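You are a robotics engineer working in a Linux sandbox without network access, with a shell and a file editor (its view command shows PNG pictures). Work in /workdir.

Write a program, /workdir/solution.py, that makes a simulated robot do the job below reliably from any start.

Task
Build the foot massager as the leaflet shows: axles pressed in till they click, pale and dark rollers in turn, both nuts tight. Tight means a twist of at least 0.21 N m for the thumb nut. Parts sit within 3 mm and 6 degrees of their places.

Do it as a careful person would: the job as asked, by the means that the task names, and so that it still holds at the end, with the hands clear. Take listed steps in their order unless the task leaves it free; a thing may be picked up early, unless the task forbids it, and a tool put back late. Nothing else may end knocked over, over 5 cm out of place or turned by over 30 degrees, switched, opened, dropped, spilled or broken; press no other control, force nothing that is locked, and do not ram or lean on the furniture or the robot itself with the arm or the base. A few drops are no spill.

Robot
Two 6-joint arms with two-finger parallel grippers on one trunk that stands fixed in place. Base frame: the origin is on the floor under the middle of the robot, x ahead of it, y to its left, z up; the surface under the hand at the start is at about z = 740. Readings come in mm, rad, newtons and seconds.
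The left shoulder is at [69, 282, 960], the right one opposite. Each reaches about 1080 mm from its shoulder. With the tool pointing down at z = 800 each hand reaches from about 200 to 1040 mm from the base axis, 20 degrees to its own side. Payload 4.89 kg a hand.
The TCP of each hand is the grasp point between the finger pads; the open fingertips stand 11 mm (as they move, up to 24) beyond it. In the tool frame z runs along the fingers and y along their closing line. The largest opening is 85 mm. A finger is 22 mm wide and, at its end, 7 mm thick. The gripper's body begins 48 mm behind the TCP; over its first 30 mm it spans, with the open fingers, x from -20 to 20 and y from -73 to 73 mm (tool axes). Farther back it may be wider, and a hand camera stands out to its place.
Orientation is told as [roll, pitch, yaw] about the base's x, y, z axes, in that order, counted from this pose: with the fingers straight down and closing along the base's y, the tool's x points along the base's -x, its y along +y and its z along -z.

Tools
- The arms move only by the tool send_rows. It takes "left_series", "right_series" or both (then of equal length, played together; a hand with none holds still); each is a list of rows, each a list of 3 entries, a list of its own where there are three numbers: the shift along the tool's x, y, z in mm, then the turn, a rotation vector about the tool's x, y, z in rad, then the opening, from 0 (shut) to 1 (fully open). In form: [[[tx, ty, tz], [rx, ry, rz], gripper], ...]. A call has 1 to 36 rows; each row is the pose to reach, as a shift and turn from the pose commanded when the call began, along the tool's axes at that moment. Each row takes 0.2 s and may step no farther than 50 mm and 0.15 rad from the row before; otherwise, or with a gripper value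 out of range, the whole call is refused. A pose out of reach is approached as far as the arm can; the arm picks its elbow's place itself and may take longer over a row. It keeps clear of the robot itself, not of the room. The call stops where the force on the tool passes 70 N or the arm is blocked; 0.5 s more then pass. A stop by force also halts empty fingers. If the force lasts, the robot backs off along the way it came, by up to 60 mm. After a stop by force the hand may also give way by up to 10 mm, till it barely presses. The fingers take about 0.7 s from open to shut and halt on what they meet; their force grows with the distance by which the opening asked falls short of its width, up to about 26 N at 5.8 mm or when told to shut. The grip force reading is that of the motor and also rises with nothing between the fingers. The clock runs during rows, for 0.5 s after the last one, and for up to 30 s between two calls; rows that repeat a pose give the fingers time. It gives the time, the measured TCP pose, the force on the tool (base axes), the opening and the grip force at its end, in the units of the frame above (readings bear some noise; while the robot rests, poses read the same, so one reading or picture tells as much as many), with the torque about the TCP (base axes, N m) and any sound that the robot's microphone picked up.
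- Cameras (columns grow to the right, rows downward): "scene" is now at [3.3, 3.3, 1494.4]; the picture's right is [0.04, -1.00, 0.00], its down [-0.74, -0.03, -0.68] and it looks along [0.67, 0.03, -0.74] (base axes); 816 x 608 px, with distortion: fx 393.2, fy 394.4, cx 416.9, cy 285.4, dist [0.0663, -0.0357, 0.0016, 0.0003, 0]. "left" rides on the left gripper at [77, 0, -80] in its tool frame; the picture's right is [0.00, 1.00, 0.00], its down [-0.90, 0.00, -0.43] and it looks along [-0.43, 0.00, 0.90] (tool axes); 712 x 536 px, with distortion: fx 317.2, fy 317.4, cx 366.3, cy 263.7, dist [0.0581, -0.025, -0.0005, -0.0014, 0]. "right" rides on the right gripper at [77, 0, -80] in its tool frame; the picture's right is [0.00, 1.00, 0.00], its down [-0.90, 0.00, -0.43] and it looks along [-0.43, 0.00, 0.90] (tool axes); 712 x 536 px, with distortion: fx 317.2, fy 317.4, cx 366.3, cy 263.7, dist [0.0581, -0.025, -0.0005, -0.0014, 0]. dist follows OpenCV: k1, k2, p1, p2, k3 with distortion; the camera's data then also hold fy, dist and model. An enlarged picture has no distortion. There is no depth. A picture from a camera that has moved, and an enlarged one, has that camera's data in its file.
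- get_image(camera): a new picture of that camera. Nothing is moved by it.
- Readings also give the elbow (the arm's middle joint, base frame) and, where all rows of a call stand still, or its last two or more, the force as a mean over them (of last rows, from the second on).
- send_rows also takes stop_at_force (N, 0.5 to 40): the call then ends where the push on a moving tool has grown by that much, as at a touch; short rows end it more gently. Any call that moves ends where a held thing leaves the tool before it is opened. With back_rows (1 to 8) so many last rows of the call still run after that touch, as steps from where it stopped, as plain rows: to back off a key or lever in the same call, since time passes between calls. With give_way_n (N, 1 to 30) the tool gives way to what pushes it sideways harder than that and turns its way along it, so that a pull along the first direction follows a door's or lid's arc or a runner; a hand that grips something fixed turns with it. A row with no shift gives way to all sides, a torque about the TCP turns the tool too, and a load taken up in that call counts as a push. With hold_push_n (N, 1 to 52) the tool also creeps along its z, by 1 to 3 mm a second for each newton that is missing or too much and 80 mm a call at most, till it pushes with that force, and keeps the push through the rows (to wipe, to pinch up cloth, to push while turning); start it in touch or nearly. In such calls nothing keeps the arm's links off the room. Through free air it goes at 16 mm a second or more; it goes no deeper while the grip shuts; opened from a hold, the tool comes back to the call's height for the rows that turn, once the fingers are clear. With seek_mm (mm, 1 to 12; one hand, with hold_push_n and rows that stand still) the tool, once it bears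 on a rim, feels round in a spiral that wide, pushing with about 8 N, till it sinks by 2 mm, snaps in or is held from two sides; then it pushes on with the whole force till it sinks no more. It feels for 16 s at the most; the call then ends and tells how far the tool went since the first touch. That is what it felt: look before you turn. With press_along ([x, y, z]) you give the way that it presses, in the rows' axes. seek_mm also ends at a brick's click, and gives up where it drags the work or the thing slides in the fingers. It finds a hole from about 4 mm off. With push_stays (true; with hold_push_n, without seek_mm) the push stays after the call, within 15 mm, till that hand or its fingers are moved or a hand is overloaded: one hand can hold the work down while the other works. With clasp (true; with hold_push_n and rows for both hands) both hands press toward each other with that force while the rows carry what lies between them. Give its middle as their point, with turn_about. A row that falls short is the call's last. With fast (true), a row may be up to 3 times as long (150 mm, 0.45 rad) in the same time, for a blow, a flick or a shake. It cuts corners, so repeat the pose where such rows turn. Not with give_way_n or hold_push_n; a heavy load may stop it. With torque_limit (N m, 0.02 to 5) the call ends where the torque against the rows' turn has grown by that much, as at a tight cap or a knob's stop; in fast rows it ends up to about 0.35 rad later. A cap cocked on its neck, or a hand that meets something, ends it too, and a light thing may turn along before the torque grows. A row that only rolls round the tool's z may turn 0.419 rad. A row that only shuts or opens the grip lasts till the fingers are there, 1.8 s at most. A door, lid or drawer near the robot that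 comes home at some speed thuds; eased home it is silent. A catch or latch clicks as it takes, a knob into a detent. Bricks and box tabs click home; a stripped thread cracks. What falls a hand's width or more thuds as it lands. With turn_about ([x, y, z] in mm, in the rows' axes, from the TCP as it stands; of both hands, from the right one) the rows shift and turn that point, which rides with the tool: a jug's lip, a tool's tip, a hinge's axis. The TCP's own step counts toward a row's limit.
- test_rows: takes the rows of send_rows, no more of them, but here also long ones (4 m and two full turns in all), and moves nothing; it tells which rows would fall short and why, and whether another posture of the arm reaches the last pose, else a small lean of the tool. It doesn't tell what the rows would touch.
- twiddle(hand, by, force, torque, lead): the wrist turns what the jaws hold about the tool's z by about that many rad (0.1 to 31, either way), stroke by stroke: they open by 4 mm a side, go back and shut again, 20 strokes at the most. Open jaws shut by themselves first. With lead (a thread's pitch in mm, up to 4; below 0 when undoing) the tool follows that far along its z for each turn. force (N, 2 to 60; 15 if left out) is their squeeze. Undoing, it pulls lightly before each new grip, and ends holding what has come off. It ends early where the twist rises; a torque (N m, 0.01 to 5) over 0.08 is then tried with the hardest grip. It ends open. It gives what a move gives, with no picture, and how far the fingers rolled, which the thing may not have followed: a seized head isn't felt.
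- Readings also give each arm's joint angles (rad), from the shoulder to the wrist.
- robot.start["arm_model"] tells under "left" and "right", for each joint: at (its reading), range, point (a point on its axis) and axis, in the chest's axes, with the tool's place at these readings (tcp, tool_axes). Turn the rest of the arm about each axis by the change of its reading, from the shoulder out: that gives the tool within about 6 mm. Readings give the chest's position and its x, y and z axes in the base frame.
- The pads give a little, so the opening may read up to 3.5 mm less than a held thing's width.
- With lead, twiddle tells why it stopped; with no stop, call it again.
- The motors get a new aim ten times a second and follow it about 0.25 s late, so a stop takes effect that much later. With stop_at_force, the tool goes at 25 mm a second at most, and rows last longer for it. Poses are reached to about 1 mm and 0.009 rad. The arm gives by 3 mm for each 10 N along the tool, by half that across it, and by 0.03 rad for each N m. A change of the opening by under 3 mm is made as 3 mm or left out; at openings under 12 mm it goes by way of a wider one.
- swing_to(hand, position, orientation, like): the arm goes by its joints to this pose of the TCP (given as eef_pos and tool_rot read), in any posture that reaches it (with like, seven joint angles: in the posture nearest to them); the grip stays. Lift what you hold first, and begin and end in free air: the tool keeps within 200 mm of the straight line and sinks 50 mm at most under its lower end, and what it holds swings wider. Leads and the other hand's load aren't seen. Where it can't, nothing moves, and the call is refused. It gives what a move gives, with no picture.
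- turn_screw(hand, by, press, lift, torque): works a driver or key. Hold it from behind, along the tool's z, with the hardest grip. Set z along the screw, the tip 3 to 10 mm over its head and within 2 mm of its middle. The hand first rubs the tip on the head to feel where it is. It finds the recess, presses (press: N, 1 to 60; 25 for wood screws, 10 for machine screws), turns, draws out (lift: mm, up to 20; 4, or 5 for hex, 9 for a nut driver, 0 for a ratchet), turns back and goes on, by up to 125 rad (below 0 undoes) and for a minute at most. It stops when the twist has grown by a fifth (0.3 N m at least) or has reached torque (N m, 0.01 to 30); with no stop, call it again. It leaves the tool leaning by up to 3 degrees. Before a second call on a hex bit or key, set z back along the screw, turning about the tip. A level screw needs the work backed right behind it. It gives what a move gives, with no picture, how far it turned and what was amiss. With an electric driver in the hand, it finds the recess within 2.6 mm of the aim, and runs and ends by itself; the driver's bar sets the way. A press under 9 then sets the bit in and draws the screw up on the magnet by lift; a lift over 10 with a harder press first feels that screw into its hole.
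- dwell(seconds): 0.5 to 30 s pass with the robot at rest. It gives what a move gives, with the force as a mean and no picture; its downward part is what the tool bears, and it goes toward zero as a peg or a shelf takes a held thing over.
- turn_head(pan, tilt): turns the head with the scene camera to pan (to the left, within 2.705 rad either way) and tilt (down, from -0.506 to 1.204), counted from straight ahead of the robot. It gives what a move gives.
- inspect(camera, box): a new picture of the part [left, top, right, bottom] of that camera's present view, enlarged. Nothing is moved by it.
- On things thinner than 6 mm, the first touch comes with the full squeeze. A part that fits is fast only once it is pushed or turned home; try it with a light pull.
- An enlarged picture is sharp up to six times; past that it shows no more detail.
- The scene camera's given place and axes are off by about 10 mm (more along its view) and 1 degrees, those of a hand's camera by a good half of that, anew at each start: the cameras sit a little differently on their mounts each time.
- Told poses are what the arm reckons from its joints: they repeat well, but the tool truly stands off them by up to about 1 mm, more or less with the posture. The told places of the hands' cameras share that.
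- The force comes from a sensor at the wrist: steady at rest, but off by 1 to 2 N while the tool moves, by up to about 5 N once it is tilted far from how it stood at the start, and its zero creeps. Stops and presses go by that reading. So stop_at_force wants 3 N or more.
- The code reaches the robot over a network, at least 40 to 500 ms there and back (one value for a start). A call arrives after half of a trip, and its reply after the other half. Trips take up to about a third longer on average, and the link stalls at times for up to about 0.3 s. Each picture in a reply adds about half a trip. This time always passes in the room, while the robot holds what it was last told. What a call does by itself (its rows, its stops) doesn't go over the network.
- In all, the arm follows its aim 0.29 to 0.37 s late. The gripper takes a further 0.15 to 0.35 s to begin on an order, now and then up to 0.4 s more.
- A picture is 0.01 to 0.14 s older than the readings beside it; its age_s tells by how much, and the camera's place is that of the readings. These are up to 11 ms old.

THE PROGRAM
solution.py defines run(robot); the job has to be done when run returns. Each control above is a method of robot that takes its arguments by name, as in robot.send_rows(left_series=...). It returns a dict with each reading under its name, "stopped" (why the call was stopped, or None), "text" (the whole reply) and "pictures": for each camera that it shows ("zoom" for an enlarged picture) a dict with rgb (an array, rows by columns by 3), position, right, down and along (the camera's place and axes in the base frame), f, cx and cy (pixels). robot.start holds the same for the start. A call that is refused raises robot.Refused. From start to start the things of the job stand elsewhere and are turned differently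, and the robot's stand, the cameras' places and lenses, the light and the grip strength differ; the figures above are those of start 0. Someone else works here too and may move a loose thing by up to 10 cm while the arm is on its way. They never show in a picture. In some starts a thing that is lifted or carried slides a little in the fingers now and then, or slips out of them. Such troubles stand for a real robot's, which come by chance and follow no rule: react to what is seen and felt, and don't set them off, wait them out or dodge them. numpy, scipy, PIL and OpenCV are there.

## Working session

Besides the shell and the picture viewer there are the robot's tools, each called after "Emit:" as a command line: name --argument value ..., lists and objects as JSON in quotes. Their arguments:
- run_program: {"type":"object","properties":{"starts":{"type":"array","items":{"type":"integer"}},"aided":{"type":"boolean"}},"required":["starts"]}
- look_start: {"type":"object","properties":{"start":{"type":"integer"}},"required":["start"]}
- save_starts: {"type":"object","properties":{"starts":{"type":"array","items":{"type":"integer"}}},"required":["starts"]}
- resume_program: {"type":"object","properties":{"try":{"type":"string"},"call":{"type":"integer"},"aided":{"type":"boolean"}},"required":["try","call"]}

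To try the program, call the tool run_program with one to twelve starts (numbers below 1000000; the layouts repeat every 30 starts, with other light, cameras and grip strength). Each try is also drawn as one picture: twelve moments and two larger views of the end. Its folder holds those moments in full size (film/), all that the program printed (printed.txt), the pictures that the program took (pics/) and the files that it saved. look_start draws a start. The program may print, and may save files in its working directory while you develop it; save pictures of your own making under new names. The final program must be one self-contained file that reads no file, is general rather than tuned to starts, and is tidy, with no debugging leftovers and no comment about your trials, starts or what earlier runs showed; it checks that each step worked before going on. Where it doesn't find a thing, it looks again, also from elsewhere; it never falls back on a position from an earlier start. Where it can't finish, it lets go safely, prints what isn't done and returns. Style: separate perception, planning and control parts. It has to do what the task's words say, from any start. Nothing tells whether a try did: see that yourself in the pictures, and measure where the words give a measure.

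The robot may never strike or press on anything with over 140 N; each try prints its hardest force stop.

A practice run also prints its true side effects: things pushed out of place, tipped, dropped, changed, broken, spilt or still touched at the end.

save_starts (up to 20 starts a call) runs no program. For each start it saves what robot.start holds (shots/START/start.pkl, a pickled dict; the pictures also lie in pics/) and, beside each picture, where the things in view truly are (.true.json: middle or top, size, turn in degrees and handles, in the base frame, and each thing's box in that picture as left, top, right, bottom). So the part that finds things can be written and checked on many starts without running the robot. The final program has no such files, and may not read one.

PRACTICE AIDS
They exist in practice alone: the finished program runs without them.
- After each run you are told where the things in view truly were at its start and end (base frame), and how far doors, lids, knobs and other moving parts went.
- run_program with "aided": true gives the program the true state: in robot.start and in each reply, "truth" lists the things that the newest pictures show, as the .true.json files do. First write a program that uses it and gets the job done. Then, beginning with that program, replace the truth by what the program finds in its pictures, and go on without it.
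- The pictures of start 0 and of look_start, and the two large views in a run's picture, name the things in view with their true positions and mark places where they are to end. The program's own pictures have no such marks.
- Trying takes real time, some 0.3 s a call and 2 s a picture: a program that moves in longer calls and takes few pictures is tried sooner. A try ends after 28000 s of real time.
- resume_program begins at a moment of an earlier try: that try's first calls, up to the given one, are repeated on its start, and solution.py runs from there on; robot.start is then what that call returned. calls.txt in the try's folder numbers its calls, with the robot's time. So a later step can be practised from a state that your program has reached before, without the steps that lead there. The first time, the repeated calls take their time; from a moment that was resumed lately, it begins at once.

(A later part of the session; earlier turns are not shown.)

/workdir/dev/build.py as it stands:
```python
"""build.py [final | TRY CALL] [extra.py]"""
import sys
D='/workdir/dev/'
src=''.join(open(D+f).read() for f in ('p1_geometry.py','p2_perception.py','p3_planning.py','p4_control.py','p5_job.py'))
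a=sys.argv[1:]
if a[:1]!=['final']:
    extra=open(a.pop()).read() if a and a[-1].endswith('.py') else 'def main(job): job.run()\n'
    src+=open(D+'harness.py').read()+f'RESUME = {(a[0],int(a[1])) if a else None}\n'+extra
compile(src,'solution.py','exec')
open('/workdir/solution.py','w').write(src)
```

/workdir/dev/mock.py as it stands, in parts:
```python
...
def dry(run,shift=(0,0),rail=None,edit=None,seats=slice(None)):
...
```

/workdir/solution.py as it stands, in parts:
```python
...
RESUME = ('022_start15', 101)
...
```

```bash
cd /workdir; grep -v "track_level" runs/031_start15/log.txt | tail -22 | cut -c1-190; cat > dev/m1.py <<'E'
exec(open('/workdir/dev/mock.py').read().split("if __name__")[0])
dry('028_start22')
E
time timeout 200 python3 dev/m1.py 2>&1 | tail -8 | cut -c1-400
```

```text
    plan_placements 0.1s (-0.36 0 6.6) (-0.10 0 6.9) (0.17 0 8.7)
  #125 339.1 send l n36  [752.5, 140.9, 996.1] [-0.658, -0.508, 0.436] F [0.0, 1.1, 1.4] M -0.14 w 11.7 42.4  
  #126 341.8 send l n8  [705.9, 46.2, 995.7] [-0.002, -0.96, -0.358] F [-0.7, 1.8, 0.9] M -0.2 w 11.7 42.5  
  #127 347.1 send l n21 {'stop_at_force': 6.0} [706.3, 46.4, 900.0] [-0.003, -0.96, -0.356] F [-0.4, 1.2, 1.4] M -0.14 w 11.7 42.6  
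  #128 look d[-0.94  0.12  0.29] r[-0.67  0.01 -1.23]
    locate_held 0.5s s0.88 v0.90 d[1.37 0.37 6.18] r[ 2.58  6.13 -4.16] grip [33.93  0.37 51.4 ]
    track_assembly 0.2s d[ 0.34 -0.23  0.14] r[-0.5   0.1  -1.82] at [704.88  -6.3  756.87]
  #130 350.6 send l n2  [691.1, 53.1, 884.2] [-0.003, -0.96, -0.356] F [-0.3, 1.5, 1.3] M -0.18 w 11.7 43.1  
  #131 353.1 send l n10 {'stop_at_force': 7.0} [691.3, 53.1, 874.4] [-0.004, -0.969, -0.356] F [0.3, 0.7, 2.3] M -0.12 w 11.7 42.4 stopped in row 8 (left hand): TOUCH 
  #132 look d[-0.35 -0.23  0.05] r[-4.19 -7.55 -1.32]
    locate_held 0.6s s0.87 v0.90 d[ 0.29  0.07 -0.54] r[ 0.41  7.97 -0.61] grip [34.22  0.44 50.86]
    track_assembly 0.3s d[0.06 0.01 0.12] r[-0.71 -0.1  -0.95] at [704.94  -6.29 756.99]
    foot [85.46  0.12 82.96] off [ 1.25 -1.12 -0.07]
  #134 356.7 send l n2  [693.8, 51.1, 884.3] [0.007, -0.956, -0.365] F [-0.7, 1.2, 0.7] M -0.14 w 11.7 42.7  
  #135 359.8 send l n10 {'stop_at_force': 7.0} [694.0, 50.9, 865.0] [0.007, -0.96, -0.365] F [-0.9, 0.7, 5.4] M -0.07 w 11.7 43.0  
  #136 362.6 send l n8 {'stop_at_force': 30.0} [693.5, 50.9, 862.6] [0.009, -0.988, -0.365] F [-3.5, 2.0, 25.3] M -0.11 w 11.7 42.8  {'heard': 'snap'}
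  #137 365.2 send l n1  [692.9, 51.5, 862.8] [0.007, -0.991, -0.363] F [-0.4, 1.3, 1.2] M -0.16 w 20.5 0.0  
  #138 366.9 send l n3  [659.5, 64.1, 875.7] [0.003, -0.958, -0.361] F [-0.2, 1.0, 0.7] M -0.15 w 20.5 0.1  
  #139 look d[-0.36 -0.14 -0.1 ] r[ 2.79  0.97 -1.08]
    track_assembly 0.7s d[ 0.64 -0.25 -0.41] r[-0.48 -0.2  -4.5 ] at [705.58  -6.54 756.58]
    seated_match 0.0s left axle s0.92 v1.00 c1.00 d[ 0.31 -0.05 -0.24]
== END rss 186 cpu 10.975400844
 028_start22 (0, 0) [686. -25. 757.] 115 91s |L|L|L|L|L|L|L|L|L|R|R|R|R|R|R|R|R|R|R|R
real	1m54.959s
user	1m51.248s
sys	0m0.666s
```

```bash
cd /workdir; python3 dev/build.py final; awk 'length>120' solution.py; grep -c "pickle\|RESUME\|open(" solution.py; tail -4 solution.py; md5sum solution.py; cp solution.py dev/final_b.py; ls runs | grep -c "start4[23]$"
```

```text
0


def run(robot):
    Job(robot).run()
03785667a6e6394c085085b67c1093ba  solution.py
0
```

Emit:
run_program --starts '[28,29,42,43]' --aided false

```text
start 28: the program ran to its end; ended at 1871 s after 613 calls; force stops 0; side effects: none; picture: runs/032_start28/film.png
truly, at the start (base frame, mm): rod rail middle [648.0, -78.0, 816.0], turned -89.0 degrees; pale roller middle [563.0, 318.0, 760.0], turned -168.0 degrees; dark roller middle [629.0, -294.0, 760.0], turned -89.0 degrees; pale roller middle [551.0, -295.0, 760.0], turned -89.0 degrees; dark roller middle [639.0, 322.0, 760.0], turned 143.0 degrees; pale roller middle [551.0, 221.0, 760.0], turned -93.0 degrees; dark roller middle [622.0, -380.0, 760.0], turned 105.0 degrees; pale roller middle [552.0, -375.0, 760.0], turned -89.0 degrees; dark roller middle [637.0, 248.0, 760.0], turned 75.0 degrees; pale roller middle [547.0, 141.0, 760.0], turned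 -93.0 degrees; dark roller middle [632.0, -454.0, 760.0], turned -89.0 degrees; pale roller middle [554.0, -455.0, 760.0], turned -89.0 degrees; dark roller middle [645.0, 148.0, 760.0], turned -148.0 degrees; spacer sleeve middle [709.0, -277.0, 799.0], turned -89.0 degrees; spacer sleeve middle [710.0, -337.0, 799.0], turned -89.0 degrees; drilled rail middle [530.0, -92.0, 749.0], turned -80.0 degrees
truly, at the end (base frame, mm): rod rail middle [652.0, -77.0, 816.0], turned -89.0 degrees; pale roller middle [652.0, -76.0, 797.0], turned 94.0 degrees; dark roller middle [652.0, -76.0, 821.0], turned -9.0 degrees; pale roller middle [653.0, -129.0, 821.0], turned 9.0 degrees; dark roller middle [651.0, -25.0, 797.0], turned 55.0 degrees; pale roller middle [651.0, -24.0, 773.0], turned -175.0 degrees; dark roller middle [653.0, -129.0, 845.0], turned -165.0 degrees; pale roller middle [652.0, -25.0, 821.0], turned 19.0 degrees; dark roller middle [652.0, -129.0, 797.0], turned -19.0 degrees; pale roller middle [652.0, -129.0, 773.0], turned -170.0 degrees; dark roller middle [652.0, -24.0, 845.0], turned 18.0 degrees; pale roller middle [653.0, -77.0, 845.0], turned -164.0 degrees; dark roller middle [652.0, -77.0, 773.0], turned 118.0 degrees; spacer sleeve middle [653.0, -185.0, 809.0], turned 2.0 degrees; spacer sleeve middle [650.0, 31.0, 809.0], turned -1.0 degrees; drilled rail middle [652.0, -76.0, 869.0], turned -89.0 degrees
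Setback: the dark roller doesn't sit in the hand as it should.
Setback: the pale roller is not in the hand.
Setback: the pale roller is no longer where it was.
Setback: the left nut won't go in.
Setback: the nut is not in the hand.
The foot massager is built and both nuts are tight.

start 29: the program ran to its end; ended at 1573 s after 492 calls; force stops 0; side effects: none; picture: runs/032_start29/film.png
truly, at the start (base frame, mm): rod rail middle [673.0, 74.0, 816.0], turned -85.0 degrees; pale roller middle [558.0, 462.0, 760.0], turned -85.0 degrees; dark roller middle [630.0, -135.0, 760.0], turned -90.0 degrees; pale roller middle [524.0, -118.0, 760.0], turned 27.0 degrees; dark roller middle [612.0, 465.0, 760.0], turned 6.0 degrees; pale roller middle [566.0, 383.0, 760.0], turned -85.0 degrees; dark roller middle [630.0, -215.0, 760.0], turned -90.0 degrees; pale roller middle [552.0, -215.0, 760.0], turned -90.0 degrees; dark roller middle [643.0, 389.0, 760.0], turned -85.0 degrees; pale roller middle [557.0, 305.0, 760.0], turned 20.0 degrees; dark roller middle [630.0, -295.0, 760.0], turned -90.0 degrees; pale roller middle [548.0, -279.0, 760.0], turned 1.0 degrees; dark roller middle [650.0, 310.0, 760.0], turned -85.0 degrees; spacer sleeve middle [710.0, -120.0, 799.0], turned -90.0 degrees; spacer sleeve middle [710.0, -180.0, 799.0], turned -90.0 degrees; drilled rail middle [575.0, 94.0, 749.0], turned 98.0 degrees
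truly, at the end (base frame, mm): rod rail middle [673.0, 74.0, 816.0], turned -85.0 degrees; pale roller middle [672.0, 74.0, 797.0], turned 170.0 degrees; dark roller middle [673.0, 74.0, 821.0], turned -13.0 degrees; pale roller middle [677.0, 22.0, 821.0], turned 106.0 degrees; dark roller middle [669.0, 125.0, 797.0], turned -92.0 degrees; pale roller middle [669.0, 126.0, 773.0], turned 179.0 degrees; dark roller middle [677.0, 22.0, 845.0], turned -9.0 degrees; pale roller middle [669.0, 126.0, 821.0], turned -37.0 degrees; dark roller middle [677.0, 22.0, 797.0], turned 171.0 degrees; pale roller middle [677.0, 22.0, 773.0], turned -71.0 degrees; dark roller middle [669.0, 126.0, 845.0], turned 12.0 degrees; pale roller middle [673.0, 74.0, 845.0], turned 91.0 degrees; dark roller middle [673.0, 73.0, 773.0], turned -173.0 degrees; spacer sleeve middle [681.0, -34.0, 809.0], turned -9.0 degrees; spacer sleeve middle [664.0, 182.0, 809.0], turned -9.0 degrees; drilled rail middle [673.0, 73.0, 869.0], turned 95.0 degrees
The foot massager is built and both nuts are tight.

start 42: the program ran to its end; ended at 1566 s after 474 calls; force stops 0; side effects: none; picture: runs/032_start42/film.png
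truly, at the start (base frame, mm): rod rail middle [710.0, -15.0, 816.0], turned -88.0 degrees; pale roller middle [587.0, 382.0, 760.0], turned 87.0 degrees; dark roller middle [680.0, -235.0, 760.0], turned -90.0 degrees; pale roller middle [602.0, -235.0, 760.0], turned -90.0 degrees; dark roller middle [680.0, 355.0, 760.0], turned -90.0 degrees; pale roller middle [602.0, 275.0, 760.0], turned -90.0 degrees; dark roller middle [664.0, -318.0, 760.0], turned 6.0 degrees; pale roller middle [602.0, -315.0, 760.0], turned -90.0 degrees; dark roller middle [680.0, 275.0, 760.0], turned -90.0 degrees; pale roller middle [619.0, 182.0, 760.0], turned 5.0 degrees; dark roller middle [817.0, -320.0, 756.0], turned 68.0 degrees; pale roller middle [602.0, -395.0, 760.0], turned -90.0 degrees; dark roller middle [680.0, 195.0, 760.0], turned -90.0 degrees; spacer sleeve middle [760.0, -220.0, 799.0], turned -90.0 degrees; spacer sleeve middle [760.0, -280.0, 799.0], turned -90.0 degrees; drilled rail middle [605.0, -24.0, 749.0], turned -82.0 degrees
truly, at the end (base frame, mm): rod rail middle [712.0, -14.0, 816.0], turned -89.0 degrees; pale roller middle [712.0, -14.0, 797.0], turned -13.0 degrees; dark roller middle [713.0, -13.0, 821.0], turned 1.0 degrees; pale roller middle [714.0, -66.0, 821.0], turned -8.0 degrees; dark roller middle [710.0, 38.0, 797.0], turned 178.0 degrees; pale roller middle [711.0, 38.0, 773.0], turned -162.0 degrees; dark roller middle [714.0, -65.0, 845.0], turned 85.0 degrees; pale roller middle [711.0, 38.0, 821.0], turned 5.0 degrees; dark roller middle [713.0, -66.0, 797.0], turned -169.0 degrees; pale roller middle [714.0, -66.0, 773.0], turned -68.0 degrees; dark roller middle [711.0, 39.0, 845.0], turned 163.0 degrees; pale roller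 middle [712.0, -14.0, 845.0], turned 8.0 degrees; dark roller middle [712.0, -14.0, 773.0], turned -157.0 degrees; spacer sleeve middle [715.0, -122.0, 809.0], turned -10.0 degrees; spacer sleeve middle [710.0, 95.0, 809.0], turned -1.0 degrees; drilled rail middle [712.0, -13.0, 869.0], turned -88.0 degrees
The foot massager is built and both nuts are tight.

start 43: the program ran to its end; ended at 1504 s after 483 calls; force stops 0; side effects: none; picture: runs/032_start43/film.png
truly, at the start (base frame, mm): rod rail middle [710.0, -29.0, 816.0], turned -83.0 degrees; pale roller middle [602.0, 355.0, 760.0], turned -90.0 degrees; dark roller middle [677.0, -242.0, 760.0], turned -90.0 degrees; pale roller middle [571.0, -215.0, 760.0], turned 52.0 degrees; dark roller middle [716.0, 384.0, 760.0], turned -178.0 degrees; pale roller middle [602.0, 275.0, 760.0], turned -90.0 degrees; dark roller middle [678.0, -322.0, 760.0], turned -90.0 degrees; pale roller middle [588.0, -334.0, 760.0], turned 54.0 degrees; dark roller middle [709.0, 310.0, 760.0], turned -152.0 degrees; pale roller middle [614.0, 176.0, 760.0], turned -43.0 degrees; dark roller middle [709.0, -387.0, 760.0], turned -91.0 degrees; pale roller middle [600.0, -402.0, 760.0], turned -90.0 degrees; dark roller middle [680.0, 195.0, 760.0], turned -90.0 degrees; spacer sleeve middle [757.0, -226.0, 799.0], turned -90.0 degrees; spacer sleeve middle [757.0, -286.0, 799.0], turned -90.0 degrees; drilled rail middle [593.0, -9.0, 749.0], turned -100.0 degrees
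truly, at the end (base frame, mm): rod rail middle [711.0, -28.0, 816.0], turned -84.0 degrees; pale roller middle [711.0, -28.0, 797.0], turned -174.0 degrees; dark roller middle [711.0, -28.0, 821.0], turned 4.0 degrees; pale roller middle [716.0, -80.0, 821.0], turned 147.0 degrees; dark roller middle [706.0, 24.0, 797.0], turned 88.0 degrees; pale roller middle [706.0, 23.0, 773.0], turned -173.0 degrees; dark roller middle [716.0, -80.0, 845.0], turned 16.0 degrees; pale roller middle [706.0, 24.0, 821.0], turned -169.0 degrees; dark roller middle [715.0, -80.0, 797.0], turned 130.0 degrees; pale roller middle [716.0, -80.0, 773.0], turned -123.0 degrees; dark roller middle [706.0, 24.0, 845.0], turned 8.0 degrees; pale roller middle [711.0, -28.0, 845.0], turned 22.0 degrees; dark roller middle [711.0, -28.0, 773.0], turned -178.0 degrees; spacer sleeve middle [722.0, -136.0, 809.0], turned 2.0 degrees; spacer sleeve middle [700.0, 79.0, 809.0], turned -1.0 degrees; drilled rail middle [711.0, -28.0, 869.0], turned -84.0 degrees
The foot massager is built and both nuts are tight.
```

```bash
cd /workdir; python3 - <<'E'
import cv2,glob,numpy as np
ims=[]
for r in '029_start24 029_start25 029_start26 032_start28 032_start29 032_start42 032_start43'.split():
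    f=sorted(x for x in glob.glob(f'runs/{r}/pics/*.png') if 'scene' not in x and 'zoom' not in x)[-1]
    im=cv2.resize(cv2.imread(f),(480,361),interpolation=cv2.INTER_AREA); cv2.putText(im,r[4:],(5,20),0,.7,(0,255,255),2); ims.append(im)
ims.append(ims[0]*0)
cv2.imwrite('dev/ends.png',np.vstack([np.hstack(ims[:4]),np.hstack(ims[4:])]))
E
md5sum solution.py runs/032_start28/solution.py
```

```text
03785667a6e6394c085085b67c1093ba  solution.py
03785667a6e6394c085085b67c1093ba  runs/032_start28/solution.py
```

View /workdir/dev/ends.png

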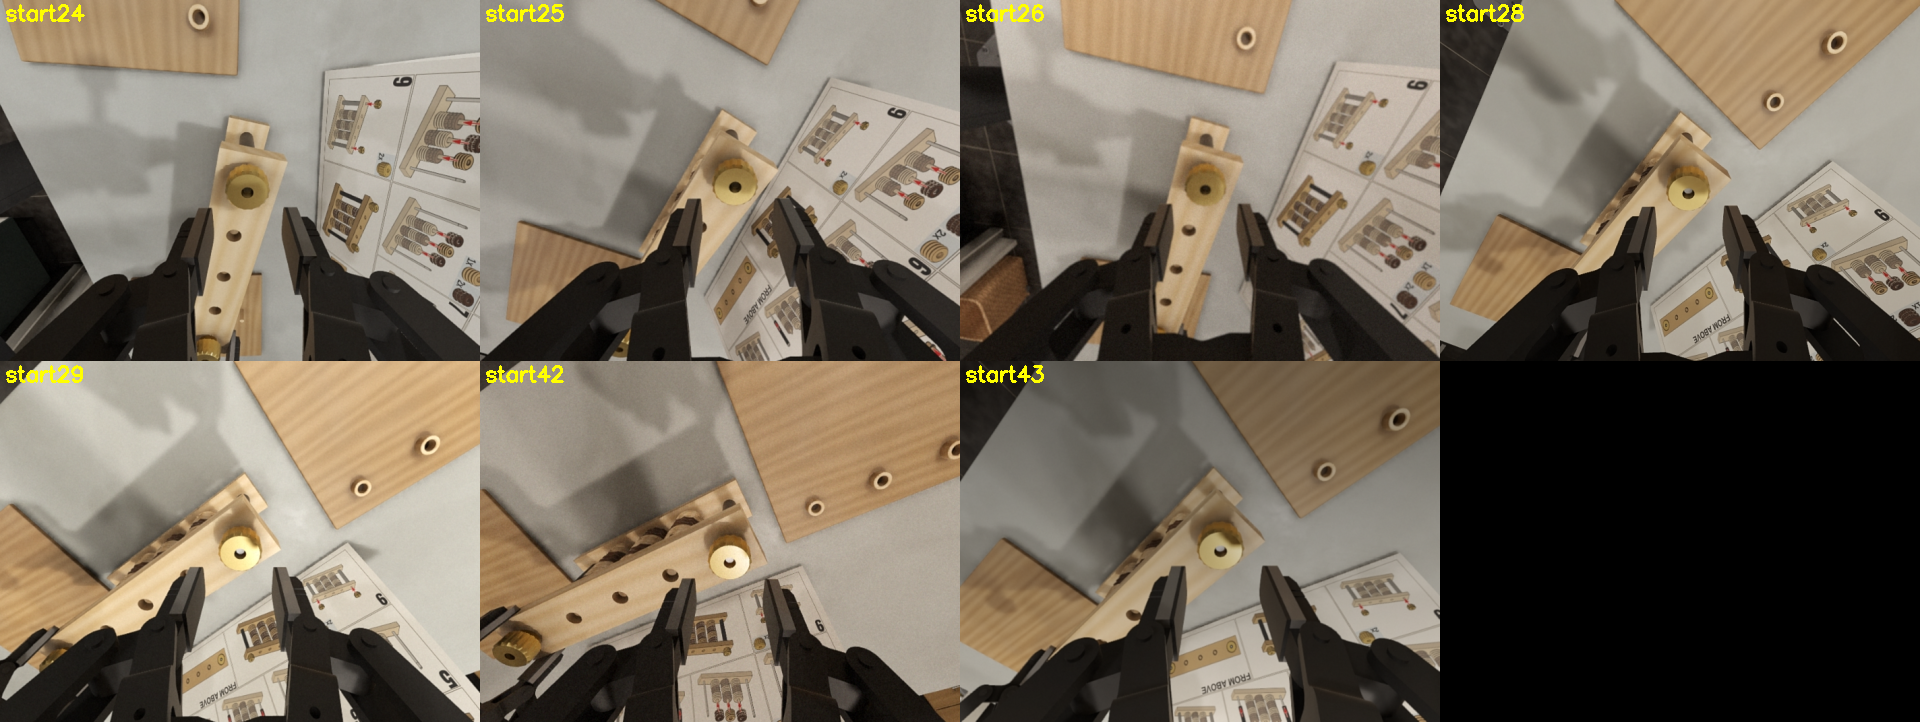

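View /workdir/runs/032_start28/film.png

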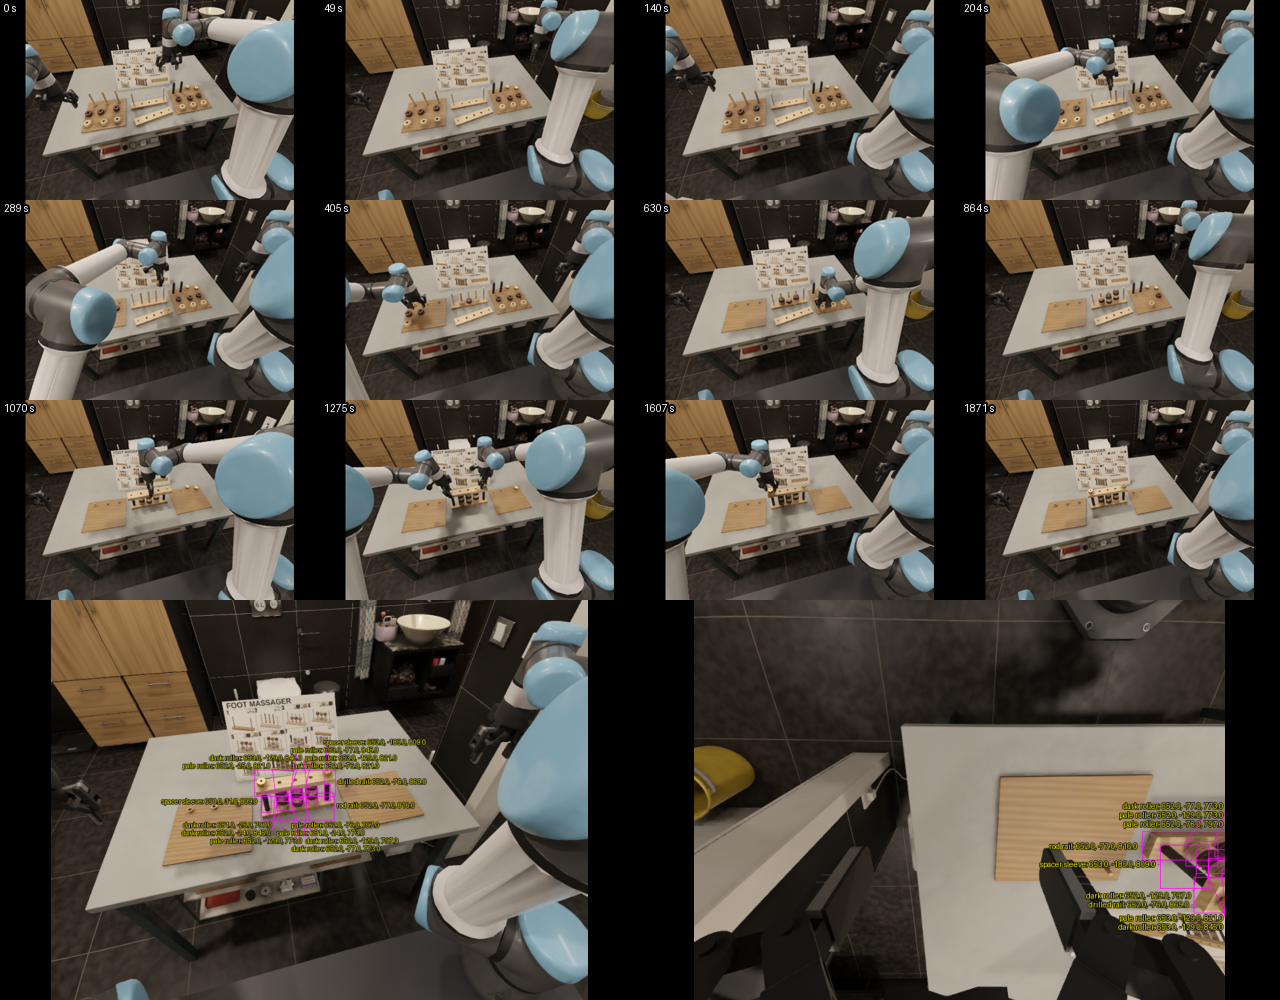

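```bash
cd /workdir && md5sum solution.py && wc -l solution.py && python3 -c "import ast;ast.parse(open('solution.py').read());print('syntax ok')" && grep -nE "open\(|imread|pickle|truth|np\.load|imwrite" solution.py | head
```

```text
03785667a6e6394c085085b67c1093ba  solution.py
2130 solution.py
syntax ok
```

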